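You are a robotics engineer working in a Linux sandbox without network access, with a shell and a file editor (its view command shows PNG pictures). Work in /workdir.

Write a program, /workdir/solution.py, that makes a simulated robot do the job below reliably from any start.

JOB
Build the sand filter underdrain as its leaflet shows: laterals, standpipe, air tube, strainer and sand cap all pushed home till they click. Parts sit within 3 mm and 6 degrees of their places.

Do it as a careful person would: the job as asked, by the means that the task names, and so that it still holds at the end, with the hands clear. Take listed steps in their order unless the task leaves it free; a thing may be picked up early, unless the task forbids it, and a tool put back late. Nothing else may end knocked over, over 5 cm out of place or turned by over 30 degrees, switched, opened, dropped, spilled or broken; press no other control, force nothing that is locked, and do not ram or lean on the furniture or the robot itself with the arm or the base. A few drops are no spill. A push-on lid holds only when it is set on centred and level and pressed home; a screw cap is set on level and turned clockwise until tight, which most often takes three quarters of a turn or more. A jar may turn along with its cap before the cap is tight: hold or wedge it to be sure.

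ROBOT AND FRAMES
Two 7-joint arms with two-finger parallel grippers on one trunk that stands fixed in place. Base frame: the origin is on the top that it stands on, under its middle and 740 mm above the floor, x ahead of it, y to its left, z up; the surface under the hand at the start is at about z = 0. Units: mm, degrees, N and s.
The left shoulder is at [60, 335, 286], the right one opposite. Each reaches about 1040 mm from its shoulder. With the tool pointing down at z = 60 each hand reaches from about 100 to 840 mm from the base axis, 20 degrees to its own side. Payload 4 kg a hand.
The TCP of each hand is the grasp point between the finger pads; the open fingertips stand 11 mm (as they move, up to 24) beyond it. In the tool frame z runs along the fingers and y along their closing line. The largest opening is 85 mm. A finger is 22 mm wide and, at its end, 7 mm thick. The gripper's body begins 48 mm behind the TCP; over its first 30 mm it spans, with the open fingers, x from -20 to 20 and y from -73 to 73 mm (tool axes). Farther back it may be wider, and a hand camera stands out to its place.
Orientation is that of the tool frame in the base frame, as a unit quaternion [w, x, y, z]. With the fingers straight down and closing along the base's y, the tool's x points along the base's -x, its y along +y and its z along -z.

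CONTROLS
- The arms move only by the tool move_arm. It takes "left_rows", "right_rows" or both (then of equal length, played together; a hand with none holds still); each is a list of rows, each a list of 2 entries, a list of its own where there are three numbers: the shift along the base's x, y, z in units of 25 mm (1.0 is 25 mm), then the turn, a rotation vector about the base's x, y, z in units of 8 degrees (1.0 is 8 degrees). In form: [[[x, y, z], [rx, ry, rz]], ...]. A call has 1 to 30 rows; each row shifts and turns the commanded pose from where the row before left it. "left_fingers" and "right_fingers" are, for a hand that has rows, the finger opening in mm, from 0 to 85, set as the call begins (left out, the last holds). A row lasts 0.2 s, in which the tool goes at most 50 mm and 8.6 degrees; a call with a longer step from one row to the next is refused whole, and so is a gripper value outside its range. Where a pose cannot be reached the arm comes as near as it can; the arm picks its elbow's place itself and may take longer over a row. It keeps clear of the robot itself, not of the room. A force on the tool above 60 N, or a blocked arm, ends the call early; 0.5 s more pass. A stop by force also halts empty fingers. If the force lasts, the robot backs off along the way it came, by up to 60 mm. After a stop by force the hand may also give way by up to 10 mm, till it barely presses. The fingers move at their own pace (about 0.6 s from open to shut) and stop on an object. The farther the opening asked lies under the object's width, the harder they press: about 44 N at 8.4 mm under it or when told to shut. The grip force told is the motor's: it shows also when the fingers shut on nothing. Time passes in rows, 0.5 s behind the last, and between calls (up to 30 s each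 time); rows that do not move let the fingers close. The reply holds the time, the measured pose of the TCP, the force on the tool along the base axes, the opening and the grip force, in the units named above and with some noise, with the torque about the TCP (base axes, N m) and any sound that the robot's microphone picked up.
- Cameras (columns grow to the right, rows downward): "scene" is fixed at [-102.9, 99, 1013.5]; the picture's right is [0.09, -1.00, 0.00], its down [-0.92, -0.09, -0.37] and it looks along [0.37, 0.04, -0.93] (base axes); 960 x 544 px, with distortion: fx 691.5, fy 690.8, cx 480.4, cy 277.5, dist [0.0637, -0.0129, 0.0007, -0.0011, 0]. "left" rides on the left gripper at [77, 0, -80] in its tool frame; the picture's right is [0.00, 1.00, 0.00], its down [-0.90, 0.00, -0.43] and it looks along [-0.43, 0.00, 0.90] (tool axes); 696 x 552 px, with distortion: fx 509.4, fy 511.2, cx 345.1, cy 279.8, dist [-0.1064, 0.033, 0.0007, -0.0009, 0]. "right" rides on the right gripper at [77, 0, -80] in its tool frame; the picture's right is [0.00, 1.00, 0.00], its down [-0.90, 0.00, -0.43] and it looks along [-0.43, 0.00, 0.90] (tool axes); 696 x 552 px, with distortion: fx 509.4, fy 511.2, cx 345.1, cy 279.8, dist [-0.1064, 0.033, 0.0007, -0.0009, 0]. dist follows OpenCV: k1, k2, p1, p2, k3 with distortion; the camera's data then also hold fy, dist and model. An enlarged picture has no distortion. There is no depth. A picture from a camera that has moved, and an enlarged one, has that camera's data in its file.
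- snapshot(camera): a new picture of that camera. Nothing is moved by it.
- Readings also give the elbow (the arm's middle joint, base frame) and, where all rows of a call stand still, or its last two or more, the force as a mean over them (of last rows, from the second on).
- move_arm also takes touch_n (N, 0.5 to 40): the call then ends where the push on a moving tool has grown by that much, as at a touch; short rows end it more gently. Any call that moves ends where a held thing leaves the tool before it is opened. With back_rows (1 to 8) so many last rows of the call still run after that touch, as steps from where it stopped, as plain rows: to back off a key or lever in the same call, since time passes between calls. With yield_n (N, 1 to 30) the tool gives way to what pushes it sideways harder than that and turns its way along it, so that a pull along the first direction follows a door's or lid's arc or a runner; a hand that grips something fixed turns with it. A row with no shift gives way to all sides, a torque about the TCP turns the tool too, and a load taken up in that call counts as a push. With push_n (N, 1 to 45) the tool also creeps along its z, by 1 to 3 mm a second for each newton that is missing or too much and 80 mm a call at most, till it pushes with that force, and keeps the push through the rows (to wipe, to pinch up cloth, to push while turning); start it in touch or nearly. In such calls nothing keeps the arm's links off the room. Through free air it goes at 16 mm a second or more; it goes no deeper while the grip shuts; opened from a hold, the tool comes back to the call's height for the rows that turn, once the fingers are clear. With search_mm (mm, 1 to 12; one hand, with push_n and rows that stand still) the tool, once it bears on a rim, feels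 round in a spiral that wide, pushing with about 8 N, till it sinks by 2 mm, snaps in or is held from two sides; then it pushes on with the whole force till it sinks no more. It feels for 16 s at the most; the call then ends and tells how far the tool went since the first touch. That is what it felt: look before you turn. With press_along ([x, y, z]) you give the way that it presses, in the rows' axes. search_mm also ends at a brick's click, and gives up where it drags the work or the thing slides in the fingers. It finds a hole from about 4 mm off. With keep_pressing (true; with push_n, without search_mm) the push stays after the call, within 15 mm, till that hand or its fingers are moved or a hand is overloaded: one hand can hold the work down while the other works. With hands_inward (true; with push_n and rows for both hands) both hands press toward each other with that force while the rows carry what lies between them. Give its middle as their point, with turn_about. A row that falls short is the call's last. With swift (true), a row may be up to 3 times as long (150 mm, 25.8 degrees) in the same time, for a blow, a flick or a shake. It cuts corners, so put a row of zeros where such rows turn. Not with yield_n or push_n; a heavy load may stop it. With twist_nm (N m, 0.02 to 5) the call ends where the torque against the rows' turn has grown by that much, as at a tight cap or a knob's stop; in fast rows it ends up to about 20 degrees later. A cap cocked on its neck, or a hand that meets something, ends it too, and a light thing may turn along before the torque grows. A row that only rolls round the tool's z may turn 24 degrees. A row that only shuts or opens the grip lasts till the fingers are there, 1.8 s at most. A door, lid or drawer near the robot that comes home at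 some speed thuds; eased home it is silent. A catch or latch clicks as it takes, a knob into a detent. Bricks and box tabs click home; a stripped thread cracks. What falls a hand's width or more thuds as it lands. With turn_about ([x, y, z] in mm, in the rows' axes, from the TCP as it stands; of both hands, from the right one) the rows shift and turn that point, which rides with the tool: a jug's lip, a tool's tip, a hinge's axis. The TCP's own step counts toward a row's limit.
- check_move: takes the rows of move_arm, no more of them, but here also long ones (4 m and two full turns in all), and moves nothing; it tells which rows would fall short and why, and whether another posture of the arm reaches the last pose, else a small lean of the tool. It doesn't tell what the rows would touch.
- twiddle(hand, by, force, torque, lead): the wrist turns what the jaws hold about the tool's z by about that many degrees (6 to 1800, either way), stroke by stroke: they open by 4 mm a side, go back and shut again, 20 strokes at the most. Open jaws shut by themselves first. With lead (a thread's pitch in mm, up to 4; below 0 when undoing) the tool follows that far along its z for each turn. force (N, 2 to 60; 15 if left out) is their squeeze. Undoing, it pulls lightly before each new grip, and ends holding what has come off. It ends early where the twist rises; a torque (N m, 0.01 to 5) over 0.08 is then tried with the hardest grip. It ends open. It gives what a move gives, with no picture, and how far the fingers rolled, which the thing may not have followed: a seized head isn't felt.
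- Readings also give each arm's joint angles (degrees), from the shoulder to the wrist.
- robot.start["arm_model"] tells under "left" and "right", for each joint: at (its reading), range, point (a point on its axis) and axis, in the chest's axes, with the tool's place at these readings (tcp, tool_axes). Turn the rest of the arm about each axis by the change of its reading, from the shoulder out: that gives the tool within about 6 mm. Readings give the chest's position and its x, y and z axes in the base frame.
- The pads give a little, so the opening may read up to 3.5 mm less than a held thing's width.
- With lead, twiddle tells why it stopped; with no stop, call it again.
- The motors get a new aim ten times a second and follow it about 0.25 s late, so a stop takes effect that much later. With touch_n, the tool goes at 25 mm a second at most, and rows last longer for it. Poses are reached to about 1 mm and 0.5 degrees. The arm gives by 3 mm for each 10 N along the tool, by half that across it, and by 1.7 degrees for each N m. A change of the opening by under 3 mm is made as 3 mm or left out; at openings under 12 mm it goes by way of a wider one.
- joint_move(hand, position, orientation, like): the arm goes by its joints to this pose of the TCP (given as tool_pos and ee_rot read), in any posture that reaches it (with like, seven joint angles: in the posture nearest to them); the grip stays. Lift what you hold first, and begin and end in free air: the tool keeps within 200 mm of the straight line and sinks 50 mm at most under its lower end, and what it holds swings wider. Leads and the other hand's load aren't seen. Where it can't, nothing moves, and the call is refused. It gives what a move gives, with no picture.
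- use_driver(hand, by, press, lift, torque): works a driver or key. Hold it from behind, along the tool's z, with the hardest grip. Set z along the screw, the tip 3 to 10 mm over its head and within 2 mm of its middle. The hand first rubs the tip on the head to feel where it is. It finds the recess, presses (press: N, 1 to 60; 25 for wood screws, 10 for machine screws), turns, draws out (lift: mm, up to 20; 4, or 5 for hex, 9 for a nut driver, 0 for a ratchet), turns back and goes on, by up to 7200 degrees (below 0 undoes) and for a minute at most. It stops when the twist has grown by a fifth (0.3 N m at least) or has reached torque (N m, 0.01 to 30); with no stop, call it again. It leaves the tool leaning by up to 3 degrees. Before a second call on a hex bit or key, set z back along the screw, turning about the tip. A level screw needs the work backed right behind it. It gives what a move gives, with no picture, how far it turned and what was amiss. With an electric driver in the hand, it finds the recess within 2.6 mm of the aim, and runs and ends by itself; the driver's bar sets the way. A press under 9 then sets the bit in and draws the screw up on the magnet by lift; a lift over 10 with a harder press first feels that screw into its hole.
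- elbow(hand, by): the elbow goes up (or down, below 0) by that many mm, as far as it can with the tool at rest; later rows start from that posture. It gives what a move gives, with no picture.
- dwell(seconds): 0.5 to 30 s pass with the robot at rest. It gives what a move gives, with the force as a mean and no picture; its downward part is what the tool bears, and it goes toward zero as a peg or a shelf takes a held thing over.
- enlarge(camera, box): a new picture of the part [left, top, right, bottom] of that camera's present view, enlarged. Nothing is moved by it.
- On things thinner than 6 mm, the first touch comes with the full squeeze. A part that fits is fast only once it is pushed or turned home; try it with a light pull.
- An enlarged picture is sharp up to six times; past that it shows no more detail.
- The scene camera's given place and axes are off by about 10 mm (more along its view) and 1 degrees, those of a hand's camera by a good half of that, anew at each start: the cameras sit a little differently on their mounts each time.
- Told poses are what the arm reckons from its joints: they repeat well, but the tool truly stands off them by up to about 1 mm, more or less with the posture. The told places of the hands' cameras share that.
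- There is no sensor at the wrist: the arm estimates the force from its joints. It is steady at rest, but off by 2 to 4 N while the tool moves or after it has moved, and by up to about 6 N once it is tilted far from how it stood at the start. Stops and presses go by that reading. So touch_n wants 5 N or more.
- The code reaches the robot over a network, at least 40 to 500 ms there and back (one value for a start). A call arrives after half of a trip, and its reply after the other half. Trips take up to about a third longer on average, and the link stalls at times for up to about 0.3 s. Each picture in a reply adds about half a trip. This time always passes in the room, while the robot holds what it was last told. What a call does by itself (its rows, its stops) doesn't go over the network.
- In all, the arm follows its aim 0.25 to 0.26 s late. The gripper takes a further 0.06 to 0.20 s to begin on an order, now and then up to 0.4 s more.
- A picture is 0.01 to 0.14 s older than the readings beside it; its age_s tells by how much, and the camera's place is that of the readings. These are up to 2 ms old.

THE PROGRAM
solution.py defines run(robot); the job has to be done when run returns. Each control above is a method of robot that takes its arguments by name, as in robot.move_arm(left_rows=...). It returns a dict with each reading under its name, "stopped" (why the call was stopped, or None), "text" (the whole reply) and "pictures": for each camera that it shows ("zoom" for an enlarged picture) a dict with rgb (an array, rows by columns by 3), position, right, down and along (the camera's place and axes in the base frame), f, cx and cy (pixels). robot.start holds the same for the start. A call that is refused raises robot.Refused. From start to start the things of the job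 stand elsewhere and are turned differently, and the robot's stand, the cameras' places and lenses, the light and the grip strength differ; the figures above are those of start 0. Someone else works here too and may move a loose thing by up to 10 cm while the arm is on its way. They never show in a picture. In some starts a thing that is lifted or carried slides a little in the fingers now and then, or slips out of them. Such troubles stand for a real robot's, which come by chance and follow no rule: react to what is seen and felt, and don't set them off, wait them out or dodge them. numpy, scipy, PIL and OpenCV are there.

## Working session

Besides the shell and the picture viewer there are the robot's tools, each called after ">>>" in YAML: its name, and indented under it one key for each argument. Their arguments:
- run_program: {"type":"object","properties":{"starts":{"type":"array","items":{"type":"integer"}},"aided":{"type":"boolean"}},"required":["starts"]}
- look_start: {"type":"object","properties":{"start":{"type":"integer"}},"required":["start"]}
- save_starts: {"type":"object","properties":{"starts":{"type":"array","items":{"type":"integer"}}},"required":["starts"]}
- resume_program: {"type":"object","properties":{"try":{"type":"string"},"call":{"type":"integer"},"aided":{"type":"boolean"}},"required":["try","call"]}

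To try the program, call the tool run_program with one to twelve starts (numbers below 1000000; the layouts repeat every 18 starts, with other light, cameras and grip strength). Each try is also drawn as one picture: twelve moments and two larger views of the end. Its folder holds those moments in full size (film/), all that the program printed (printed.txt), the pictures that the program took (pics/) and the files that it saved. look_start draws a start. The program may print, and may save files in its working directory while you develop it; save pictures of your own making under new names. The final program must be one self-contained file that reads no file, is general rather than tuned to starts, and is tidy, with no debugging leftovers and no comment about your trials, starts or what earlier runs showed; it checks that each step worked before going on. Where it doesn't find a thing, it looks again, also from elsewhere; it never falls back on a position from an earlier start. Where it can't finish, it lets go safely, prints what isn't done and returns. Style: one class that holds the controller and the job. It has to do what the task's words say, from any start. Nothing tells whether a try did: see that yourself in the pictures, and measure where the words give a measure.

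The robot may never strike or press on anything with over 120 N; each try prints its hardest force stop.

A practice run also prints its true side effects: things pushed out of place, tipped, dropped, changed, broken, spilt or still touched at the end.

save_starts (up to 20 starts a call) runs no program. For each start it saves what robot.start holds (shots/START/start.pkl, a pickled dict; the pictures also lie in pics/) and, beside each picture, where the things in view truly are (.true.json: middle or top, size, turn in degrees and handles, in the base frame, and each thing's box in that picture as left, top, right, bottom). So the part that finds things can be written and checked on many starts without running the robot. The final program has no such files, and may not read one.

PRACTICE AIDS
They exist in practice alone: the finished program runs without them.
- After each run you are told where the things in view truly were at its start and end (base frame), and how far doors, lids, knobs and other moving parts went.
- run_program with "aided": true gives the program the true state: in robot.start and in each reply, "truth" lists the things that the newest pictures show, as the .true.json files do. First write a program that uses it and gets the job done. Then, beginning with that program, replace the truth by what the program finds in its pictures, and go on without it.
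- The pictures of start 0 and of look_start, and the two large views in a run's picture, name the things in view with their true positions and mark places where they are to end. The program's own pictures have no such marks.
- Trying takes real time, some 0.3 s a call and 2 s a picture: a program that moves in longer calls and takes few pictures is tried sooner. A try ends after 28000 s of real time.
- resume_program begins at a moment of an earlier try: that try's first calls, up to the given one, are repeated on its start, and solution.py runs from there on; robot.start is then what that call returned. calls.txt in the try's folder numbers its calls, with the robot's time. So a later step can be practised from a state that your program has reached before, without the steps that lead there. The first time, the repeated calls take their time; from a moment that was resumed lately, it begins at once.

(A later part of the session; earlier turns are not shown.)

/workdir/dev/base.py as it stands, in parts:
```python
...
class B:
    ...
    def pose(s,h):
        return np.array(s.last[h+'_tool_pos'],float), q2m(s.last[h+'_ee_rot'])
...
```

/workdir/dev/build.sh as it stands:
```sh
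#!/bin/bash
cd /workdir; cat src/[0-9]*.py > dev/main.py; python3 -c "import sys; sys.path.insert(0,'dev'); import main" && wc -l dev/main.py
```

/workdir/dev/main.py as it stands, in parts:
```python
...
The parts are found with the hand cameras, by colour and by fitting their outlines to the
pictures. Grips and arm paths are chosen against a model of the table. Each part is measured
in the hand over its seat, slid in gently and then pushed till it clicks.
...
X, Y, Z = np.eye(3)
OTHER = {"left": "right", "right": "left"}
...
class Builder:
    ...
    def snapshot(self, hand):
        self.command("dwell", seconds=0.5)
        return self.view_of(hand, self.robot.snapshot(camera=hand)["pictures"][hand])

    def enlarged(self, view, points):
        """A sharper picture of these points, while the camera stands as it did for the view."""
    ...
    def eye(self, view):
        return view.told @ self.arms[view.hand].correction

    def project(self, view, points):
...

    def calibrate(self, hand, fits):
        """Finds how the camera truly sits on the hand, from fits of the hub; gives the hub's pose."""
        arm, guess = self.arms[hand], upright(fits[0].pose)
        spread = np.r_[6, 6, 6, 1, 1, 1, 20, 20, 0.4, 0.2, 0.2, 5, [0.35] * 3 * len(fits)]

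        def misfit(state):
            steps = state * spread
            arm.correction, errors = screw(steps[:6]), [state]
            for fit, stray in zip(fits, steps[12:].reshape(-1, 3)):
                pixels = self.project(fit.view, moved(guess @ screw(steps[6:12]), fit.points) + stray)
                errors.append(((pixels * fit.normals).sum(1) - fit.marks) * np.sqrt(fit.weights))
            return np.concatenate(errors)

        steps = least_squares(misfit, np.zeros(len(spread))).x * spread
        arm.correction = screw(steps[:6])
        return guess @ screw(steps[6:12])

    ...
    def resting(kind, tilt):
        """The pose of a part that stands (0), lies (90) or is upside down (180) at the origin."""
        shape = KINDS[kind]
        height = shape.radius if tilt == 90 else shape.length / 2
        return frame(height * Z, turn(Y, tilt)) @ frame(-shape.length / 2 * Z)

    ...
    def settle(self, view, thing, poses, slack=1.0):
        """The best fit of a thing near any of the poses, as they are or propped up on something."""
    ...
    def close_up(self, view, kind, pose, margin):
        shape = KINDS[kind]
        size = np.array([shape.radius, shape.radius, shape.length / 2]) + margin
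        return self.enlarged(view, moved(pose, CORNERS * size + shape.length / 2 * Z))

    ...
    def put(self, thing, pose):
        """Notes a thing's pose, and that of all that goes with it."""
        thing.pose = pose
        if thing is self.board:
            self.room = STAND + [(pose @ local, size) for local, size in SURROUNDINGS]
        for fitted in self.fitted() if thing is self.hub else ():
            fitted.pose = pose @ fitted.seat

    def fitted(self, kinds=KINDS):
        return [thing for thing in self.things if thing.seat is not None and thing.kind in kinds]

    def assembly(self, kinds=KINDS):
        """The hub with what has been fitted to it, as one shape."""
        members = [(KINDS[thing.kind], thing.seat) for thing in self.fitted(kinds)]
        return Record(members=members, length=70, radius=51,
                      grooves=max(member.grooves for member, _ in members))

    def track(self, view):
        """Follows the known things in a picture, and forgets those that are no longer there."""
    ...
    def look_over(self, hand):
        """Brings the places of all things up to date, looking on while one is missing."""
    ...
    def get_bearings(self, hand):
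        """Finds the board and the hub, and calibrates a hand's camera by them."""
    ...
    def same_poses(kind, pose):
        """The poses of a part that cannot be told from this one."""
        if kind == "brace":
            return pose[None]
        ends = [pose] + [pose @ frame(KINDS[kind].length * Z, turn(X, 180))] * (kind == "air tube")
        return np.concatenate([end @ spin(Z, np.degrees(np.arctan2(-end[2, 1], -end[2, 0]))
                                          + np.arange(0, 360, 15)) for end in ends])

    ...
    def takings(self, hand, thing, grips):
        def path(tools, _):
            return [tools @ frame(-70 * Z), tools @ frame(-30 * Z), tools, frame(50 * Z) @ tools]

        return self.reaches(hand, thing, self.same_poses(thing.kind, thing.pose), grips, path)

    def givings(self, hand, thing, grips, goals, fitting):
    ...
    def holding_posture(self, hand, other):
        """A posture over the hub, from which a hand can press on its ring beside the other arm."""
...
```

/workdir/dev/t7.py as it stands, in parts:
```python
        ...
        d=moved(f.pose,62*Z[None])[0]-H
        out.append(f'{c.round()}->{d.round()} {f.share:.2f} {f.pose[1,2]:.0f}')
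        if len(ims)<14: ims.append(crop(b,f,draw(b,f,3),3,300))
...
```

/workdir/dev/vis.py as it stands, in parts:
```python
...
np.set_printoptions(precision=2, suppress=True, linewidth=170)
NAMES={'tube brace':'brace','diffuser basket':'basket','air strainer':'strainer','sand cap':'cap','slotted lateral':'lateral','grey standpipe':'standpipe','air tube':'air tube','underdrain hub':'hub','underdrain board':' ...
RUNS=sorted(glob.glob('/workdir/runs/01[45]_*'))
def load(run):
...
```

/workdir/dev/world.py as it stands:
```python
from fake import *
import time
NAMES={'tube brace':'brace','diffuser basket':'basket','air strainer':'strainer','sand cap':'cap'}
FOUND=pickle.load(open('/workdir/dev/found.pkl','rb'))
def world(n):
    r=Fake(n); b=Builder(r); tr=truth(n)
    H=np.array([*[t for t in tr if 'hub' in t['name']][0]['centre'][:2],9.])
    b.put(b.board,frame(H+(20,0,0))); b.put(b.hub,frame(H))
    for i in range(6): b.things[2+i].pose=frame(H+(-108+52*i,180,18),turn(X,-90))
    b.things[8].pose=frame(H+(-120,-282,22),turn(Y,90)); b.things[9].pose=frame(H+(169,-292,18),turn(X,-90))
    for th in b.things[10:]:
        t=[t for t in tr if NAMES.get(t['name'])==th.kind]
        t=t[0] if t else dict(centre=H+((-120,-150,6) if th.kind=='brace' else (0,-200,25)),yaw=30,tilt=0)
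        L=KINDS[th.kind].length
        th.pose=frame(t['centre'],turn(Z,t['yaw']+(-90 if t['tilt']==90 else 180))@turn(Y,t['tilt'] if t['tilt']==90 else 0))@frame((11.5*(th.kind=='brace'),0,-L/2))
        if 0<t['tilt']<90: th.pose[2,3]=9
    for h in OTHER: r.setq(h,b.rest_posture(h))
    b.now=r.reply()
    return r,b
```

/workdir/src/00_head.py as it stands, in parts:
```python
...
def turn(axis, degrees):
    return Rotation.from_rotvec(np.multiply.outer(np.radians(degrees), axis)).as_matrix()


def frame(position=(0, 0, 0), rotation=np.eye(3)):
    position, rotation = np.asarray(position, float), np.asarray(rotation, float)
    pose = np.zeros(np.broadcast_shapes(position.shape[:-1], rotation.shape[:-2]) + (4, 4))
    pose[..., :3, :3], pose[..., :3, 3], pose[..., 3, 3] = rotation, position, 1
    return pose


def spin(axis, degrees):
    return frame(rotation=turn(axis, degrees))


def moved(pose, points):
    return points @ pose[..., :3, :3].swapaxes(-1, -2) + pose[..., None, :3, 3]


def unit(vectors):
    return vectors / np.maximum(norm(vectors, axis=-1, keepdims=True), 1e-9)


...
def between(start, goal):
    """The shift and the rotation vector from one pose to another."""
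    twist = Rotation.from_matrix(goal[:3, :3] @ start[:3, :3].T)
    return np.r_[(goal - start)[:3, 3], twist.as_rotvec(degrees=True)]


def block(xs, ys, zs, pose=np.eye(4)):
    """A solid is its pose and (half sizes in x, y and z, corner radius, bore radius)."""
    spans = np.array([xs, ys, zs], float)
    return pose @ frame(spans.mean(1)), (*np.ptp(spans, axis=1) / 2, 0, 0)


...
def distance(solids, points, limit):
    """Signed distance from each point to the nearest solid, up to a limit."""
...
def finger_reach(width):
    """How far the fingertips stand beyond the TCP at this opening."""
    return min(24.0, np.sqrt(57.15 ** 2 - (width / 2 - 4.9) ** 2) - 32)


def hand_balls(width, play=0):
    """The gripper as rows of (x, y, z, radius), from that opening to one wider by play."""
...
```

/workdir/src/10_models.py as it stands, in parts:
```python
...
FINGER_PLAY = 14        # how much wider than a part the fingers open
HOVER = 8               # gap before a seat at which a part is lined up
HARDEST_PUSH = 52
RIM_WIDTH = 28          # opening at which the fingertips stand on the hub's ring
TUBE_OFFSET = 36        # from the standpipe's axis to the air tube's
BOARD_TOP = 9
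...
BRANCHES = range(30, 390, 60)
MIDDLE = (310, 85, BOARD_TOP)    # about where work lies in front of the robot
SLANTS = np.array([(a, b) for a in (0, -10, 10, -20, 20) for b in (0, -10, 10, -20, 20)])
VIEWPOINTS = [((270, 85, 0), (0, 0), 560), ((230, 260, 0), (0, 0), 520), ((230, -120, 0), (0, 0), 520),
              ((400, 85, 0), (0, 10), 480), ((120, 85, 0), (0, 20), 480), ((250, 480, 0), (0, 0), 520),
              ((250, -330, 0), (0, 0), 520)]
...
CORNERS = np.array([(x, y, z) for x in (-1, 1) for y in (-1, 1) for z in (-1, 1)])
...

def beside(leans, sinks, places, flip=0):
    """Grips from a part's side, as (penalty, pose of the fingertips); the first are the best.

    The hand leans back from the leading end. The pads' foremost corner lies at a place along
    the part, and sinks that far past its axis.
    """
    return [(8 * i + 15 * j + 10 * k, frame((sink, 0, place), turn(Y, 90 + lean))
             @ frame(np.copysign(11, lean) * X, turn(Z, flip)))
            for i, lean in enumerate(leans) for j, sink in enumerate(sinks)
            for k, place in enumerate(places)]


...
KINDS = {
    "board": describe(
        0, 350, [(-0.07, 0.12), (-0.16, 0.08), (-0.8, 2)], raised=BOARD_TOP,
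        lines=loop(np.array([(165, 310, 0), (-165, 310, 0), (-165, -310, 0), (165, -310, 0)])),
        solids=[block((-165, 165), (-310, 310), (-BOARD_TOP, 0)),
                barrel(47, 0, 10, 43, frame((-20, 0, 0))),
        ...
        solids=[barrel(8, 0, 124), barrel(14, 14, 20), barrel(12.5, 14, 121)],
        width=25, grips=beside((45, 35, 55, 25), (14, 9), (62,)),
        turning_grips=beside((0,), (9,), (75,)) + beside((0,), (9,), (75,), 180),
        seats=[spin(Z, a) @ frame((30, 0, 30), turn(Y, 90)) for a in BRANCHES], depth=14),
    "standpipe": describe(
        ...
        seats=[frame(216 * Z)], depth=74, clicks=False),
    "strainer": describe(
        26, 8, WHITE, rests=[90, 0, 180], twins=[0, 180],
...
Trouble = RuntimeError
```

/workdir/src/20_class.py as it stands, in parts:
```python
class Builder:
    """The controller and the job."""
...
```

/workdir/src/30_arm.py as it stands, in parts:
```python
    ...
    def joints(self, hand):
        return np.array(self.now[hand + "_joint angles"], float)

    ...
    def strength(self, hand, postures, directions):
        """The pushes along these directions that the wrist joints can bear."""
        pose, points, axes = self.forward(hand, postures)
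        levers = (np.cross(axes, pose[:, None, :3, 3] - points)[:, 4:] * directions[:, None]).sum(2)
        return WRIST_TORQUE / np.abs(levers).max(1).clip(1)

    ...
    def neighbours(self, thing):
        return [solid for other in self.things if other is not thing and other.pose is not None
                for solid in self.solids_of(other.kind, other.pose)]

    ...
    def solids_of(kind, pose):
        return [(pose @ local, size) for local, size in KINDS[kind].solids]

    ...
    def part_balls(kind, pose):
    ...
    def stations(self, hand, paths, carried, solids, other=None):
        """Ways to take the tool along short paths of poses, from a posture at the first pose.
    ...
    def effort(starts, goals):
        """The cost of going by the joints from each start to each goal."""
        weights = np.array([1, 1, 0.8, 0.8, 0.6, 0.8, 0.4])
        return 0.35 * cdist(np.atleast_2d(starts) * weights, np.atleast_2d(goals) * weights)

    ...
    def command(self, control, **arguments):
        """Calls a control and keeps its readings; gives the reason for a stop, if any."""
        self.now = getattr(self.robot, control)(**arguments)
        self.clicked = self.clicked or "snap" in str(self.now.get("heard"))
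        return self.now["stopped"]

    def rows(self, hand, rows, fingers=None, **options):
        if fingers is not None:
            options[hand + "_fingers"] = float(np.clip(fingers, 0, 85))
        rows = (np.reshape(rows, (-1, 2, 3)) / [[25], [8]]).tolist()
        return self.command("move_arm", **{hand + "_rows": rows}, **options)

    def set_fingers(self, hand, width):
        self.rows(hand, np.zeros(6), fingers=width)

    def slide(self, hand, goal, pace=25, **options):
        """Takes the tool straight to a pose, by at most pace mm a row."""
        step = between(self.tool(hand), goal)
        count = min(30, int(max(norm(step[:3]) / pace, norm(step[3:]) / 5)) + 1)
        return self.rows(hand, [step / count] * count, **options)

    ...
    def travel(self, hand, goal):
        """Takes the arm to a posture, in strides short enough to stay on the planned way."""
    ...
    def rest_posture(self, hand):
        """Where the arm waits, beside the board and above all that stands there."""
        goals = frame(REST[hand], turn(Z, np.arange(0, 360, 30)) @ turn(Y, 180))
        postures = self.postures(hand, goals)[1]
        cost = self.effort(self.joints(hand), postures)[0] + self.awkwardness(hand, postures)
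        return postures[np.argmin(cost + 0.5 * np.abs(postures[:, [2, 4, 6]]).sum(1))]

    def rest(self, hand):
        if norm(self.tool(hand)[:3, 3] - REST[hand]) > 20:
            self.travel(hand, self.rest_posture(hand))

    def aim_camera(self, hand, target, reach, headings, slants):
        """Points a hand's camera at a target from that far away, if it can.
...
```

```bash
cd /workdir; sed -i 's/grips=beside((45, 35, 55, 25), (14, 9), (62,)),/grips=beside((45, 35, 55, 25, 12, 0, -15), (14, 9), (60,)),/' src/10_models.py; bash dev/build.sh; cat > dev/p1.py <<'E'
from world import *
for n in (0,1,2,4):
    r,b=world(n); lat=b.things[2:8]; sh=KINDS['lateral']
    for t in b.things[10:]: t.pose=None
    pen,tips=zip(*sh.grips); grips=np.array(tips)@frame(-finger_reach(25)*Z); G=range(len(grips)//2)
    print('layout',n,b.hub.pose[:2,3], '45 35 55 25 12 0 -15')
    for h in OTHER:
        out=[]
        for i,t in enumerate(lat):
            w=b.takings(h,t,grips); out.append(''.join('x' if (w.grip==2*g).any() else 'o' if (w.grip==2*g+1).any() else '-' for g in G))
        print(' ',h,'take',out)
        keep=lat[2].pose; lat[2].pose=None
        for a,seat in zip(BRANCHES,sh.seats):
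            w=b.givings(h,lat[2],grips,b.same_poses('lateral',b.hub.pose@seat),True); out=[]
            for g in G:
                m=np.flatnonzero(w.grip//2==g)
                if not len(m): out.append('   -    '); continue
                k=m[np.argmin(w.cost[m])]; st=b.strength(h,w.track[k:k+1,2],w.pose[k:k+1,:3,2])[0]
                out.append(f"{w.cost[k]:3.0f}/{min(st,99):2.0f}{'h' if b.holding_posture(OTHER[h],w.track[k,2]) else ' '} ")
            print(f'   give {a:3d}',*out)
        lat[2].pose=keep
E
cd dev; python3 p1.py | tr -d "',"
```

```text
1111 dev/main.py
layout 0 [320. 110.] 45 35 55 25 12 0 -15
  left take [x-oo--- xxooooo xxoxxxx xxoxxxx xxoxxxx xxoxxxx]
   give  30  20/52h   40/54h     -      28/50h   29/50    13/55    20/86  
   give  90  40/67h   41/74h   42/92h   33/60h   37/51h   30/63    31/61  
   give 150    -        -        -        -      65/53h   54/51    65/50  
   give 210  31/53h   27/53h   54/68h   36/78h   20/61    21/77    28/67  
   give 270  26/55h   63/47    34/59h   78/42    39/49    20/52    23/99  
   give 330 120/43h   65/49h     -      94/42h   78/43    75/45    27/85  
  right take [-----ox -----xx -----xx -----ox -----ox ------o]
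   give  30    -        -        -     152/38h   90/41    95/43    18/55  
   give  90    -        -        -     163/40h   86/42    91/40    18/54  
   give 150  61/67h  122/38h   60/79h  124/36h   52/73h   31/95    33/54  
   give 210    -      94/45h     -      29/58h   16/57    29/50    59/49  
   give 270  42/62h   31/59h   50/65h   28/57h   16/60    35/49    71/43  
   give 330  12/54h   25/50h     -      33/48h   34/72h   30/86    33/57  
layout 1 [320.  60.] 45 35 55 25 12 0 -15
  left take [--o---- x-ooooo xxoxxxx xxoxxxx xxoxxxx xxoxxxx]
   give  30  18/54h   22/51h     -      26/50h   44/60h   12/62    16/70  
   give  90  43/63h   42/85h   46/61h   32/61h   38/57h   32/59    26/56  
   give 150    -        -        -        -      55/80h   37/68    90/44h 
   give 210  26/57h   26/53h   41/56h   69/45h   14/63    15/64    15/52  
   give 270  35/58h   54/50h   98/52h   88/40    66/44    23/51    18/71  
   give 330    -      98/42h     -      94/42h   74/44    86/43    22/80  
  right take [-----xx -----xx -----xx -----xx -----xx -----ox]
   give  30    -     224/37h     -      98/45h   81/43    95/43    18/60  
   give  90    -     142/44h     -      85/43   101/41    66/44    18/54  
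   give 150  57/53h   69/47h   44/63h   31/48h   33/48    30/50    25/50  
   give 210    -        -        -      35/68h   26/59    20/54    62/49  
   give 270  43/64h   33/53h   50/64h   29/58h   21/90    28/51    47/48  
   give 330  17/58h   31/50h     -      39/54h   35/48    35/60    19/52  
layout 2 [270.  60.] 45 35 55 25 12 0 -15
  left take [------- --o---o x-ooooo xxoxxxx xxoxxxx xxoxxxx]
   give  30  18/53h   21/51h     -      18/54h   20/53    14/69    19/79  
   give  90  52/56h   47/57h   62/59h   45/54h   37/57h   32/52    31/60  
   give 150    -        -        -        -     133/41h   37/58    59/55  
   give 210    -      40/53h     -      63/47h   18/52    17/71    19/55  
   give 270  34/56h   56/49h   83/52h   81/44    82/41    19/55    25/61  
   give 330  67/49h   71/45h     -      71/44h   85/43h   60/49    26/77  
  right take [-----oo -----xx -----xx -----xx -----xx -----xx]
   give  30    -     113/44h     -      80/43h   98/41h   45/51    19/57  
   give  90    -        -        -      89/42    91/42    81/41    19/60  
   give 150  54/51h   70/45h   34/54h   55/45h   15/51    22/50    12/53  
   give 210    -        -        -        -      30/97    22/53    50/52  
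   give 270  49/56h   45/55h   62/56h   36/70h   29/54h   23/54    66/45  
   give 330  17/60h   16/53h     -      40/48h   12/52    20/50    12/53  
layout 4 [270. 110.] 45 35 55 25 12 0 -15
  left take [x-o---- x-oo--- xxooooo xxoxxxx xxoxxxx xxoxxxx]
   give  30  23/51h   40/48h     -      19/52h   21/55    18/63    28/89  
   give  90  50/57h   46/56h   52/61h   54/51h   41/59h   35/53    43/67  
   give 150    -     111/72h     -        -      77/52h   87/47h   82/46h 
   give 210    -     127/48h     -      40/52h   36/76    28/88    37/85  
   give 270  37/57h   50/49    32/57h   88/43    59/45    22/57    31/56  
   give 330  56/49h   71/45h     -      73/44h   75/45    55/51h   35/91  
  right take [------- -----ox -----xx -----xx -----ox -----ox]
   give  30    -     187/39h     -     101/42h  100/39    59/49    18/52  
   give  90    -        -        -     138/38    92/41   100/41    18/59  
   give 150  56/62h   72/58h   56/60h  148/35h   50/45    32/62    29/51  
   give 210    -        -        -     118/48h   19/81    35/49    50/47  
   give 270  47/59h   43/53h   59/57h   32/66h   22/53    20/53    85/41  
   give 330  15/51h   26/50h     -      20/50h   37/89h   35/99    40/48  
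```

```bash
cd /workdir; cat > src/50_plan.py <<'E'

    # ------------------------------------------------------------------ choosing grips

    @staticmethod
    def same_poses(kind, pose):
        """The poses of a part that cannot be told from this one."""
        if kind == "brace":
            return pose[None]
        ends = [pose] + [pose @ frame(KINDS[kind].length * Z, turn(X, 180))] * (kind == "air tube")
        return np.concatenate([end @ spin(Z, np.degrees(np.arctan2(-end[2, 1], -end[2, 0]))
                                          + np.arange(0, 360, 15)) for end in ends])

    @staticmethod
    def grips(kind, fitting):
        """The penalties of a kind's grips, and the tool's poses in the part's frame."""
        shape = KINDS[kind]
        penalties, tips = zip(*shape.grips, *(() if fitting else shape.turning_grips))
        return np.array(penalties), np.array(tips) @ frame(-finger_reach(shape.width) * Z)

    def reaches(self, hand, thing, poses, grips, path):
        """All ways to have a hand at one of the poses with one of the grips, with their costs.

        path gives, for the tool's poses there and the part's, the poses to be passed.
        """
        pose, grip = (v.ravel() for v in np.indices((len(poses), len(grips))))
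        tools = poses[pose] @ grips[grip]
        keep = (np.abs(tools[:, 2, 1]) < 0.75) & (tools[:, 2, 2] < 0.1)
        pose, grip, tools = pose[keep], grip[keep], tools[keep]
        index, track, cost = self.stations(
            hand, np.stack(path(tools, poses[pose]), 1), hand_balls(KINDS[thing.kind].width, FINGER_PLAY),
            self.solids(thing), self.rest_posture(OTHER[hand]))
        return Record(hand=hand, goal=pose[index], pose=poses[pose[index]], grip=grip[index],
                      track=track, cost=cost + 60 * np.abs(tools[index, 2, 1]))

    def takings(self, hand, thing, poses, grips):
        def path(tools, _):
            return [tools @ frame(-70 * Z), tools @ frame(-30 * Z), tools, frame(50 * Z) @ tools]

        return self.reaches(hand, thing, poses, grips, path)

    def givings(self, hand, thing, poses, grips, fitting):
        def path(tools, poses):
            way = (KINDS[thing.kind].depth + HOVER) * poses[:, :3, 2] if fitting else HOVER * Z
            return [frame(way + 40 * Z) @ tools, frame(way) @ tools, tools, tools @ frame(-40 * Z)]

        ways = self.reaches(hand, thing, poses, grips, path)
        if fitting:
            ways.cost += self.weakness(thing, ways)
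        return ways

    def weakness(self, thing, ways):
        """A cost for the ways in which the wrist may not bear the push."""
        if not KINDS[thing.kind].clicks or not len(ways.cost):
            return 0
        strength = self.strength(ways.hand, ways.track[:, 2], ways.pose[:, :3, 2])
        return 6 * (HARDEST_PUSH - strength).clip(0)

    def carries(self, hand, thing, starts, goals, fitting, penalties=0):
        """The ways to pick a thing up at any of the starts, costed up to the best of the goals."""
        grip_penalties, grips = self.grips(thing.kind, fitting)
        take = self.takings(hand, thing, starts, grips)
        used = np.unique(take.grip)
        give = self.givings(hand, thing, goals, grips[used], fitting)
        onward = self.effort(take.track[:, -1], give.track[:, 0]) + give.cost
        onward += np.broadcast_to(penalties, len(goals))[give.goal]
        onward[take.grip[:, None] != used[give.grip]] = np.inf
        take.cost += grip_penalties[take.grip] + onward.min(1, initial=np.inf)
        take.grip = grips[take.grip]
        return take

    def choose(self, options, backed=False):
        """The cheapest of all these ways from where the arms are, or None.

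        backed: the other hand is to hold the hub meanwhile, if it can.
        """
        choices = []
        for ways in options:
            cost = ways.cost + 0.5 * self.effort(self.joints(ways.hand), ways.track[:, 0])[0]
            for k in np.argsort(cost)[:8]:
                hold = self.holding(OTHER[ways.hand], ways.track[k, 2]) if backed else None
                choices.append(Record(
                    hand=ways.hand, pose=ways.pose[k], grip=ways.grip[k], posture=ways.track[k, 0],
                    hold=hold, cost=cost[k] + 200 * (backed and not hold)))
                if hold or not backed:
                    break
        return min((c for c in choices if c.cost < np.inf), key=lambda c: c.cost, default=None)

    def holding(self, hand, other):
        """How a hand can press on the hub's ring, beside the other arm in that posture."""
        rotations = np.array([turn(Z, yaw) @ turn(Y, 180 + lean)
                              for yaw in range(0, 360, 20) for lean in (0, 15, -15, 28, -28)])
        heights = KINDS["hub"].length + 11 * np.abs(rotations[:, 2, 0])
        tools = (frame(self.hub.pose[:3, 3] + np.outer(heights, Z), rotations)
                 @ frame(-finger_reach(RIM_WIDTH) * Z))
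        paths = np.stack([frame(45 * Z) @ tools, frame(4 * Z) @ tools], 1)
        index, track, cost = self.stations(hand, paths, hand_balls(RIM_WIDTH), self.solids(), other)
        if not len(index):
            return None
        cost += self.effort(self.joints(hand), track[:, 0])[0] + 80 * np.abs(rotations[index, 2, 0])
        return Record(posture=track[np.argmin(cost), 0], tool=tools[index[np.argmin(cost)]])

    def clearance(self, kind, poses, solids, limit):
        """The free space round a part in each of the poses."""
        balls = self.part_balls(kind, np.eye(4))
        return (distance(solids, moved(poses, balls[:, :3]), balls[:, 3] + limit) - balls[:, 3]).min(1)

    def star(self):
        """The space that the laterals need."""
        return [block((0, 180), (-14, 14), (-60, 70), self.hub.pose @ spin(Z, a)) for a in BRANCHES]

    def free_seats(self, kind):
        taken = [thing.seat for thing in self.fitted([kind])]
        return [seat for seat in KINDS[kind].seats if not any(seat is other for other in taken)]

    def fitting_poses(self, thing):
        """The poses of a part in all those of its seats that nothing loose is in the way of."""
        shape, poses = KINDS[thing.kind], [np.zeros((0, 4, 4))]
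        loose = [solid for other in self.things[2:]
                 if other is not thing and other.seat is None and other.pose is not None
                 for solid in self.solids_of(other.kind, other.pose)]
        for seat in self.free_seats(thing.kind):
            way = self.hub.pose @ seat @ frame(np.outer([0, shape.depth + HOVER], Z))
            if self.clearance(thing.kind, way, loose, 5).min() > 1:
                poses.append(self.same_poses(thing.kind, way[0]))
        return np.concatenate(poses)

    def parking_poses(self, thing):
        """Free places on the board from which a part can be fitted later, with their costs."""
        shape = KINDS[thing.kind]
        spots = moved(self.board.pose, np.mgrid[-120:121:20, -270:271:20, :1].reshape(3, -1).T)
        obstacles = self.star() + self.neighbours(thing)[1:]
        poses, room = [], []
        for tilt in shape.rests[:2]:
            grid = (frame(spots[:, None], turn(Z, np.arange(0, 360, 30))) @ self.resting(thing.kind, tilt))
            gaps = self.clearance(thing.kind, grid.reshape(-1, 4, 4), obstacles, 45).reshape(len(spots), -1)
            for _ in range(5):
                best = np.argmax(gaps.mean(1) + gaps.max(1) - 0.03 * norm(spots - MIDDLE, axis=1))
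                poses += list(grid[best, gaps[best] > 10])
                room += list(gaps[best, gaps[best] > 10])
                gaps[norm(spots - spots[best], axis=1) < 70] = -100
        poses, cost = np.reshape(poses, (-1, 4, 4)), np.full(len(poses), 400.0)
        seats = np.concatenate([self.same_poses(thing.kind, self.hub.pose @ seat)
                                for seat in self.free_seats(thing.kind)])
        for hand in OTHER:
            ways = self.carries(hand, thing, poses, seats, True)
            np.minimum.at(cost, ways.goal, ways.cost)
        return poses, cost - 3 * np.array(room)
E
cat > src/60_job.py <<'E'

    # ------------------------------------------------------------------ handling parts

    def force(self, hand):
        return np.array(self.now[hand + "_force"], float)

    def check_load(self, hand):
        thing = self.arms[hand].load
        if self.now[hand + "_width"] < KINDS[thing.kind].width - 4.5:
            self.arms[hand].load = thing.grip = None
            raise Trouble(f"the {thing.kind} is not in the fingers")

    def ease_to(self, hand, goal):
        """Goes to a pose among the things, ready to stop at a touch, and settles on it."""
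        if self.slide(hand, goal, pace=5, touch_n=10):
            raise Trouble(f"the {hand} hand has touched something")
        self.command("dwell", seconds=0.5)
        if norm(between(self.tool(hand), goal)) > 0.4:
            self.slide(hand, goal)

    def grasp(self, thing, way):
        hand, shape = way.hand, KINDS[thing.kind]
        self.hand = hand
        self.rest(OTHER[hand])
        self.set_fingers(hand, shape.width + FINGER_PLAY)
        self.travel(hand, way.posture)
        fit = self.settle(self.close_up(self.snapshot(hand), thing.kind, thing.pose, 14), thing, [way.pose], 0.7)
        if not fit or fit.share < 0.5:
            thing.pose = None
            raise Trouble(f"the {thing.kind} is not where it was")
        thing.pose = fit.pose
        self.slide(hand, fit.pose @ way.grip @ frame(-35 * Z))
        self.ease_to(hand, fit.pose @ way.grip)
        self.set_fingers(hand, shape.width - 10)
        self.arms[hand].load, thing.grip, thing.pose = thing, inv(self.tool(hand)) @ fit.pose, None
        self.check_load(hand)
        if self.now[hand + "_width"] > shape.width + 2:
            self.let_go(hand)
            raise Trouble(f"the {thing.kind} sits askew in the fingers")

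    def lift(self, hand):
        self.slide(hand, frame(50 * Z) @ self.tool(hand), pace=10)
        self.check_load(hand)

    def let_go(self, hand):
        """Opens the fingers and draws them back."""
        thing = self.arms[hand].load
        self.set_fingers(hand, KINDS[thing.kind].width + FINGER_PLAY)
        self.arms[hand].load, thing.grip, thing.pose = None, None, self.tool(hand) @ thing.grip
        self.slide(hand, self.tool(hand) @ frame(-40 * Z), pace=8)

    def measure_grip(self, hand, view):
        """Finds how the part sits in the fingers now."""
        thing, tool = self.arms[hand].load, self.tool(hand)
        shape = KINDS[thing.kind]
        focus = (0, min(shape.length, inv(thing.grip)[2, 3] + 15)) if shape.length > 60 else None
        for spread in ((1.5, 0.7, 1.5, 0.7, 1.5, 0.7), (6, 1, 6, 1.5, 6, 1.5)):
            fit = self.fit(view, shape, tool @ thing.grip, spread, tool[:3, :3], focus=focus)
            if fit and fit.share > 0.55:
                thing.grip = inv(tool) @ fit.pose
                return
        raise Trouble(f"the {thing.kind} is not to be made out in the fingers")

    def measure_seat(self, thing, view):
        """Finds where the hub, or the top of the pipe and the tube, stand before this camera."""
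        high = KINDS[thing.kind].seats[0][2, 3] > 100
        shape = self.assembly(["standpipe", "air tube"] if high else ["hub"])
        solids = [solid for other in self.things[1:] if other.pose is not None
                  for solid in self.solids_of(other.kind, other.pose)]
        solids += self.solids_of(thing.kind, self.tool(view.hand) @ thing.grip)
        for scale in (1, 3):
            fit = self.fit(view, shape, self.hub.pose, np.multiply((1.5, 1.5, 1, 0.2, 0.2, 1), scale),
                           solids=solids, focus=(220, 300) if high else None)
            if fit and fit.share > 0.5:
                return self.put(self.hub, fit.pose)

    def line_up(self, hand, seat, short, nudge=0):
        """Brings the held part onto its seat's axis, that far from home; gives the tool's pose at home."""
        thing = self.arms[hand].load
        axis, part = (self.hub.pose @ seat)[:3, 2], self.tool(hand) @ thing.grip
        home = self.hub.pose @ seat
        if thing.kind != "brace":
            across = unit(np.cross(part[:3, 1], axis))
            home[:3, :2] = np.c_[across, np.cross(axis, across)]
        home = frame(nudge * home[:3, 0]) @ home @ inv(thing.grip)
        self.ease_to(hand, frame(short * axis) @ home)
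        return home

    def drive(self, hand, home, axis, limit):
        """Slides the held part home in short steps and pushes it with up to limit.

        The arm yields askew to a push, so each step also undoes its drift across the axis.
        Ends with the arm relaxed, and tells how far short of home the part has stayed.
        """
        start, unloaded = self.tool(hand), self.force(hand)
        ordered, free = np.zeros(6), start
        for _ in range(60):
            pose, push = self.tool(hand), (self.force(hand) - unloaded) @ axis
            short = (pose - home)[:3, 3] @ axis
            if self.clicked or push > (limit if short < 5 else JAM) or short < -OVERRUN:
                break
            free = pose if push < 5 else free
            step = between(pose, free)
            step[:3] -= axis * (step[:3] @ axis + (6 if 25 < short < 55 else 3 if push < limit - 10 else 1.5))
            ordered += step
            if self.rows(hand, [step / 2] * 2):
                return short
        self.rows(hand, [(between(start, self.tool(hand)) - ordered) / 4] * 4)
        return short

    def hold_hub(self, hand, hold):
        self.set_fingers(hand, RIM_WIDTH)
        self.travel(hand, hold.posture)
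        self.ease_to(hand, frame(3 * Z) @ hold.tool)
        self.rows(hand, np.zeros((6, 6)), push_n=HOLDING_PUSH, press_along=[0, 0, -1], keep_pressing=True)

    def release_hub(self, hand):
        self.rows(hand, [np.r_[8 * Z, 0, 0, 0]] * 7)

    def seat_view(self, hand, seat, short):
        thing = self.arms[hand].load
        shape = KINDS[thing.kind]
        reach = 30 if shape.length <= 50 else 45
        middle = moved(self.hub.pose @ seat, Z[None] * short)[0]
        return self.enlarged(self.snapshot(hand), middle + CORNERS * reach)

    def insert(self, hand, seat, hold, engaged):
        """Puts the held part into its seat and pushes it home; tells whether it is home."""
        thing = self.arms[hand].load
        shape = KINDS[thing.kind]
        limit = HARDEST_PUSH if shape.clicks and (hold or thing.kind != "lateral") else JAM
        if hold:
            self.hold_hub(OTHER[hand], hold)
        self.clicked = False
        for nudge in (0, 0, 2, -2, 4, -4):
            gap = (inv(self.hub.pose @ seat) @ self.tool(hand) @ thing.grip)[2, 3] if engaged else shape.depth + HOVER
            for look in range(2):
                view = self.snapshot(hand)
                self.check_load(hand)
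                self.measure_grip(hand, view)
                self.measure_seat(thing, view)
                home = self.line_up(hand, seat, gap, nudge * look)
            short = self.drive(hand, home, (self.hub.pose @ seat)[:3, 2], limit)
            self.check_load(hand)
            if self.clicked or short < 5:
                return self.clicked or not shape.clicks
            engaged = False
            self.slide(hand, frame((shape.depth + HOVER) * (self.hub.pose @ seat)[:3, 2]) @ home, pace=5)
        raise Trouble(f"the {thing.kind} does not go in")

    def fit_part(self, thing):
        """Takes a part to its seat, or pushes it again if it is in but has not clicked."""
        shape, backed = KINDS[thing.kind], thing.kind == "lateral"
        starts, goals = self.same_poses(thing.kind, thing.pose), self.fitting_poses(thing)
        engaged = len(goals) and cdist(starts[:, :3, 3], goals[:, :3, 3]).min() < min(shape.depth, 12)
        if engaged:
            penalties, grips = self.grips(thing.kind, True)
            options = [self.takings(hand, thing, starts[starts[:, :3, 2] @ thing.pose[:3, 2] > 0], grips) for hand in OTHER]
            for ways in options:
                ways.cost += penalties[ways.grip] + 2 * self.weakness(thing, ways)
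                ways.grip = grips[ways.grip]
            way = self.choose(options, backed)
        else:
            way = self.choose([self.carries(hand, thing, starts, goals, True) for hand in OTHER])
        if not way:
            return self.park(thing)
        hand = way.hand
        self.grasp(thing, way)
        if not engaged:
            self.lift(hand)
            way = self.choose([self.givings(hand, thing, goals, way.grip[None], True)], backed)
            self.travel(hand, way.posture)
        seat = min(self.free_seats(thing.kind), key=lambda s: norm((self.hub.pose @ s - way.pose)[:3, 3]))
        home = self.insert(hand, seat, way.hold, engaged)
        self.let_go(hand)
        if way.hold:
            self.release_hub(OTHER[hand])
        if home:
            thing.seat, thing.pose = seat, self.hub.pose @ seat

    def park(self, thing):
        """Moves a part to a better place on the board."""
        goals, penalties = self.parking_poses(thing)
        starts = self.same_poses(thing.kind, thing.pose)
        way = self.choose([self.carries(hand, thing, starts, goals, False, penalties) for hand in OTHER])
        if not way:
            raise Trouble(f"the {thing.kind} cannot be reached")
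        self.grasp(thing, way)
        self.lift(way.hand)
        self.put_down(way.hand, goals, penalties)

    def put_down(self, hand, goals, penalties):
        thing = self.arms[hand].load
        ways = self.givings(hand, thing, goals, inv(thing.grip)[None], False)
        ways.cost += penalties[ways.goal]
        way = self.choose([ways])
        if not way:
            raise Trouble(f"there is no place to put the {thing.kind} down")
        self.travel(hand, way.posture)
        self.check_load(hand)
        self.measure_grip(hand, self.snapshot(hand))
        self.ease_to(hand, frame(5 * Z) @ way.pose @ inv(thing.grip))
        self.ease_to(hand, frame(0.5 * Z) @ way.pose @ inv(thing.grip))
        self.let_go(hand)

    # ------------------------------------------------------------------ the job

    def next_move(self):
        """Does the next thing that the leaflet asks for, or that has to come before it."""
        self.look_over(self.hand)
        loose = [thing for thing in self.things[2:] if thing.seat is None]
        kind = loose[0].kind
        if kind == "lateral":
            for thing in loose:
                if (thing.pose is not None and KINDS[thing.kind].length <= 50
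                        and self.clearance(thing.kind, thing.pose[None], self.star(), 30)[0] < 18):
                    return self.park(thing)
        found = [thing for thing in loose if thing.kind == kind and thing.pose is not None]
        if not found:
            raise Trouble(f"the {kind} is not to be seen")
        self.fit_part(min(found, key=lambda thing: thing.pose[0, 3] - 999 * (
            norm((thing.pose - self.hub.pose)[:2, 3]) < 45)))

    def recover(self):
        for hand, arm in self.arms.items():
            self.command("dwell", seconds=0.5)
            if self.tool(hand)[2, 3] < 330:
                self.slide(hand, frame(40 * Z) @ self.tool(hand), pace=8)
        for hand, arm in self.arms.items():
            if arm.load:
                self.check_load(hand)
                self.rest(OTHER[hand])
                self.put_down(hand, *self.parking_poses(arm.load))

    def build(self):
        for hand in OTHER:
            self.get_bearings(hand)
        for _ in range(40):
            if all(thing.seat is not None for thing in self.things[1:]):
                break
            try:
                self.next_move()
            except Trouble as trouble:
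                print(trouble)
                self.recover()
        for hand in OTHER:
            self.rest(hand)


def run(robot):
    Builder(robot).build()
E
python3 - <<'E'
s=open('/workdir/src/10_models.py').read()
s=s.replace("HARDEST_PUSH = 52\n","HARDEST_PUSH, HOLDING_PUSH = 50, 38\nJAM = 9                 # a push that a part does not need while it slides freely\nOVERRUN = 8             # how far past home a push may go\n")
s=s.replace("        turning_grips=beside((0,), (9,), (75,)) + beside((0,), (9,), (75,), 180),\n","")
open('/workdir/src/10_models.py','w').write(s)
s=open('/workdir/src/30_arm.py').read()
s=s.replace("np.atleast_2d(starts) * weights, np.atleast_2d(goals) * weights","np.reshape(starts, (-1, 7)) * weights, np.reshape(goals, (-1, 7)) * weights")
open('/workdir/src/30_arm.py','w').write(s)
E
bash dev/build.sh
cat > dev/p2.py <<'E'
from world import *
import sys
def dry(n):
    r,b=world(n); log=[]
    def grasp(thing,way):
        b.hand=way.hand; b.rest(OTHER[way.hand]); b.set_fingers(way.hand,KINDS[thing.kind].width+14); b.travel(way.hand,way.posture)
        b.slide(way.hand,way.pose@way.grip); b.set_fingers(way.hand,KINDS[thing.kind].width)
        b.arms[way.hand].load,thing.grip,thing.pose=thing,inv(way.grip),None
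        log.append(f"{thing.kind[:5]}:{way.hand[0]}{np.degrees(np.arcsin(-way.grip[2,2])):.0f}/{way.cost:.0f}")
    def insert(hand,seat,hold,engaged):
        th=b.arms[hand].load
        if hold: b.hold_hub(OTHER[hand],hold)
        b.line_up(hand,seat,KINDS[th.kind].depth+8); b.line_up(hand,seat,0)
        st=b.strength(hand,b.joints(hand)[None],(b.hub.pose@seat)[None,:3,2])[0]
        log[-1]+=(f">{np.degrees(np.arctan2(seat[1,3],seat[0,3]))%360:.0f}" if th.kind=='lateral' else '')+f"({min(st,99):.0f})"+('' if hold or th.kind!='lateral' else 'WEAK')
        return bool(hold) or th.kind!='lateral'
    pd=b.put_down
    def put_down(hand,g,p):
        th=b.arms[hand].load; pd(hand,g,p); log[-1]+=f">P{(th.pose-b.hub.pose)[:2,3].round().astype(int)}"
    b.grasp,b.insert,b.put_down=grasp,insert,put_down
    b.measure_grip=lambda *a:None; b.snapshot=lambda h:None
    b.look_over=lambda h:(b.rest(OTHER[h]),b.aim_camera(h,np.array(VIEWPOINTS[0][0]),560,(0,20,-20),SLANTS))
    t0=time.time()
    for _ in range(25):
        if all(t.seat is not None for t in b.things[1:]): break
        try: b.next_move()
        except Trouble as e: log.append('TROUBLE '+str(e)); break
    print(n,f'sim {r.t:.0f} cpu {time.time()-t0:.0f}',' '.join(log),flush=True)
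for n in map(int,sys.argv[1:]): dry(n)
E
cd dev; export OMP_NUM_THREADS=1 OPENBLAS_NUM_THREADS=1; (python3 p2.py 0 1 & python3 p2.py 2 4; wait) 2>&1 | tail -30
```

```text
1427 dev/main.py
0 sim 762 cpu 23 brace:r50/24>P[-100 -170] strai:r45/-19>P[ 80 130] cap:r70/-3>P[-80 130] later:l45/112>30(52) later:l45/134>270(55) later:l45/120>90(66) later:l-15/136>330(93)WEAK later:r45/30>330(54) later:l35/127>210(52) later:l-15/158>150(48) stand:r45/88(59) air t:r45/78(59) brace:r50/103(53) baske:r90/61(99) strai:r90/51(99) cap:r90/55(99)
2 sim 838 cpu 27 baske:r50/-4>P[  80 -130] later:r-15/136>150(53)WEAK later:r55/67>150(54) later:r-15/133>30(89) later:r-15/112>90(61)WEAK later:l45/69>90(56) later:r-15/134>330(54)WEAK later:r35/48>330(53) later:l-15/135>210(54)WEAK later:l35/57>210(52) later:l-15/140>270(57) stand:r45/91(54) air t:r45/84(51) brace:l90/27>P[-100 -170] brace:l50/90(56) baske:r50/53(54) strai:r35/165(49) cap:r70/70(89)
4 sim 269 cpu 17 brace:r90/22>P[  80 -170] baske:r50/-45>P[-100 -170] strai:l45/16>P[ 80 130] cap:r70/19>P[-80 130] later:l45/127>30(51) later:r-15/138>150(51)WEAK TROUBLE the right arm finds no free way
1 sim 833 cpu 30 brace:r90/10>P[  80 -170] baske:r50/-55>P[-100 -170] strai:r45/-11>P[ 80 130] cap:r70/-4>P[-80 130] later:r-15/112>150(50)WEAK later:r25/62>150(48) later:l45/112>30(54) later:l45/115>90(61) later:l-15/127>210(52)WEAK later:l45/43>210(57) later:l-15/123>330(82)WEAK later:r45/29>330(50) later:l45/128>270(58) stand:r45/90(58) air t:r45/71(54) brace:r50/115(56) baske:r50/58(53) strai:r90/48(99) cap:r90/55(99)
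```

```bash
cd /workdir; python3 - <<'E'
s=open('src/10_models.py').read()
s=s.replace("def beside(leans, sinks, places, flip=0):","def beside(leans, sinks, places, flip=0, penalty=0):").replace("return [(8 * i + 15 * j + 10 * k, frame((sink","return [(penalty + 8 * i + 15 * j + 10 * k, frame((sink")
s=s.replace("grips=beside((45, 35, 55, 25, 12, 0, -15), (14, 9), (60,)),","grips=beside((45, 35, 55, 25), (14, 9), (60,)) + beside((12, 0, -15), (14, 9), (60,), penalty=110),")
open('src/10_models.py','w').write(s)
E
bash dev/build.sh
cat > dev/harness.py <<'E'
"""practice wrapper: logging, overlays, state dumps"""
import sys,os,time,pickle,traceback,json
sys.path.insert(0,'/workdir/dev')
import numpy as np, cv2
np.set_printoptions(precision=1,suppress=True,linewidth=200)
class Proxy:
    def __init__(s,robot,log): s.r=robot; s.n=0; s.start=robot.start; s.Refused=robot.Refused; s.log=log; s.truth={}; s.t=0; s.last=None
    def __getattr__(s,name):
        f=getattr(s.r,name)
        def call(**k):
            s.n+=1
            try: rep=f(**k)
            except s.r.Refused as e: s.log(f'  REFUSED {name} {e}'); raise
            s.t=rep.get('time_s',s.t); s.last=rep
            if rep.get('stopped'): s.log('  STOP',name,rep['stopped'][:160])
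            if rep.get('heard'): s.log('  HEARD',rep['heard'])
            for key in rep:
                if 'reach' in key or 'short' in key: s.log('  NOTE',key,str(rep[key])[:120])
            if rep.get('truth') and 'pictures' in rep and rep['pictures']: s.truth=rep['truth']
            return rep
        return call
NAMES={'brace':'tube brace','basket':'diffuser basket','strainer':'air strainer','cap':'sand cap','lateral':'slotted lateral','standpipe':'grey standpipe','air tube':'air tube','hub':'underdrain hub'}
def go(robot,M,resume=None,setup=None,body=None):
    out=open('log.txt','w')
    def log(*a): print(f'{P.n:4d} {P.t:6.1f}',*a,file=out,flush=True)
    P=Proxy(robot,log); B=M.Builder
    if resume:
        st=pickle.load(open(resume,'rb')); b=B.__new__(B); b.__dict__.update(st['b']); b.robot=P; P.n=st['n']
        for t in b.things:
            if t.seat is not None and t.kind!='hub': t.seat=min(M.KINDS[t.kind].seats,key=lambda s:np.abs(s-t.seat).sum())
        b.command('dwell',seconds=0.5)
    else: b=B(P)
    os.makedirs('dbg',exist_ok=True); fits=[]
    def short(v):
        if isinstance(v,np.ndarray): return str(v[:3,3]) if v.shape==(4,4) else str(v) if v.size<8 else '..'
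        if isinstance(v,M.Record): return getattr(v,'kind',None) or (f'{v.hand} cost {v.cost:.0f} lean {np.degrees(np.arcsin(np.clip(-v.grip[2,2],-1,1))):.0f} q{v.posture.round().astype(int)}' if hasattr(v,'cost') and np.ndim(v.grip)==2 else 'R')
        if isinstance(v,(float,np.floating)): return f'{v:.1f}'
        return str(v)[:30]
    def wrap(name,after=None,before=True):
        f=getattr(b,name)
        def g(*a,**k):
            if before: log(name,*map(short,a))
            r=f(*a,**k)
            if after: after(r,*a)
            return r
        setattr(b,name,g)
    def true(kind,pose):
        c=M.moved(pose,np.array([[-11.5*(kind=='brace'),0,M.KINDS[kind].length/2]]))[0]
        ts=[t for t in P.truth or [] if t['name']==NAMES[kind] and 'centre' in t]
        if not ts: return ''
        t=min(ts,key=lambda t:M.norm(t['centre']-c)); return f"err {c-t['centre']} tilt {np.degrees(np.arccos(np.clip(pose[2,2],-1,1))):.1f}/{t.get('tilt')}"
    def overlay(tag):
        if not fits: return
        v=fits[-1].view; img=np.ascontiguousarray(v.rgb[:,:,::-1].astype(np.uint8))
        for f in fits:
            if f.view is not v: continue
            for p,k in zip(b.project(v,M.moved(f.pose,f.points)),f.weights/max(f.weights.max(),1e-9)): cv2.circle(img,tuple(np.rint(p*16).astype(int)),14,(0,255,0) if k>0.3 else (0,0,255),-1,cv2.LINE_AA,4)
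        cv2.putText(img,f'{P.n} {tag}',(5,20),0,0.6,(0,255,255),2); cv2.imwrite(f'dbg/{P.n:04d}_{tag}.jpg',img); fits.clear()
    wrap('fit',lambda r,*a:r and fits.append(r),False)
    def settled(r,view,thing,*a):
        fits.clear()
        if r: fits.append(r); log('  settle',thing.kind,f'{r.share:.2f} {r.shown:.2f}',r.pose[:3,3],r.pose[:3,2].round(2),true(thing.kind,r.pose) if thing.kind in NAMES else ''); overlay('settle_'+thing.kind.replace(' ',''))
    wrap('settle',settled,False)
    wrap('track',lambda r,v:(log('  track',' '.join(f'{f.share:.2f}' for f in fits),'hub',b.hub.pose is not None and b.hub.pose[:3,3],'lost',[t.kind for t in b.things if t.pose is None]),overlay('track')),False)
    views=[]
    mg=b.measure_grip
    def measure_grip(hand,view):
        th=b.arms[hand].load; g0=th.grip.copy(); fits.clear()
        pickle.dump(dict(view=M.Record(**{**vars(view),'rgb':view.rgb.astype(np.uint8)}),tool=b.tool(hand),hand=hand,things=b.things,arms=b.arms,truth=P.truth,now={k:v for k,v in b.now.items() if k not in('pictures','truth')}),open(f'dbg/{P.n:04d}.pkl','wb'))
        try: mg(hand,view)
        finally:
            d=M.between(g0,th.grip); log('  grip',[round(f.share,2) for f in fits],'d',d,true(th.kind,b.tool(hand)@th.grip))
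            if sys.exc_info()[0]: overlay('gripfail')
    b.measure_grip=measure_grip
    ms=b.measure_seat
    def measure_seat(th,view):
        p0=b.hub.pose.copy(); k=len(fits); ms(th,view); z=M.frame(M.KINDS[th.kind].seats[0][2,3]*M.Z)
        log('  seat',[round(f.share,2) for f in fits[k:]],'d',M.between(p0@z,b.hub.pose@z),true('hub',b.hub.pose)); overlay('align')
    b.measure_seat=measure_seat
    dr=b.drive; rows=b.rows
    def drive(hand,home,axis,limit):
        tr=[]; f0=b.force(hand)
        def rows2(h,r,**k):
            x=rows(h,r,**k); d=(b.tool(h)-home)[:3,3]; F=b.force(h)-f0; tr.append(f'{d@axis:.1f}/{F@axis:.0f}({M.norm(d-axis*(d@axis)):.1f},{M.norm(F-axis*(F@axis)):.0f})'); return x
        b.rows=rows2; q0=b.joints(hand)
        try: r=dr(hand,home,axis,limit)
        finally: b.rows=rows
        log('  drive',' '.join(tr),'clicked',b.clicked,f'str {b.strength(hand,b.joints(hand)[None],axis[None])[0]:.0f} q',b.joints(hand).round().astype(int)); return r
    b.drive=drive
    for n in ('get_bearings','look_over','fit_part','park','grasp','insert','put_down','recover'): wrap(n)
    wrap('lift',lambda r,h:log('  lifted w',b.now[h+'_width']),False)
    wrap('hold_hub',lambda r,h,*a:log('  holding F',b.force(h),'at',b.tool(h)[:3,3],b.tool(h)[:3,2],'planned',a[0].tool[:3,3]),False)
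    wrap('calibrate',lambda r,h,fs:log('  calib',h,r[:3,3],[round(f.share,2) for f in fs],true('hub',r)),False)
    nm=b.next_move; plain=[k for k in b.__dict__ if not callable(b.__dict__[k]) and k!='robot']
    def next_move():
        pickle.dump(dict(n=P.n,b={k:b.__dict__[k] for k in plain if k!='now'}),open(f'dbg/state_{P.n:04d}.pkl','wb')); log('==== next_move')
        try: return nm()
        except M.Trouble as e: log('TROUBLE',e); raise
    b.next_move=next_move; b.log=log; b.P=P
    if resume: b.get_bearings=lambda h:None
    if setup: setup(b)
    t0=time.process_time()
    try: (body or B.build)(b)
    except Exception: log(traceback.format_exc()); print(traceback.format_exc()[-600:])
    log('END cpu',round(time.process_time()-t0),'undone',[t.kind for t in b.things[1:] if t.seat is None]); print('END t',P.t,'undone',[t.kind for t in b.things[1:] if t.seat is None])
E
cat > solution.py <<'E'
import sys,os
sys.path.insert(0,'/workdir/dev')
import main as M, harness
def run(robot):
    n=int(os.getcwd().split('start')[-1]) if 'start' in os.getcwd() else -1
    print(os.getcwd())
    def setup(b):
        if abs(robot.start['right_tool_pos'][0]-376.2)>0.3 or n>0:
            del b.things[2:8]
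        nm=b.next_move; cnt=[0]
        def next_move():
            cnt[0]+=1
            if cnt[0]>7: raise SystemError('enough')
            nm()
        b.next_move=next_move
    harness.go(robot,M,setup=setup)
E
```

```text
1427 dev/main.py
```

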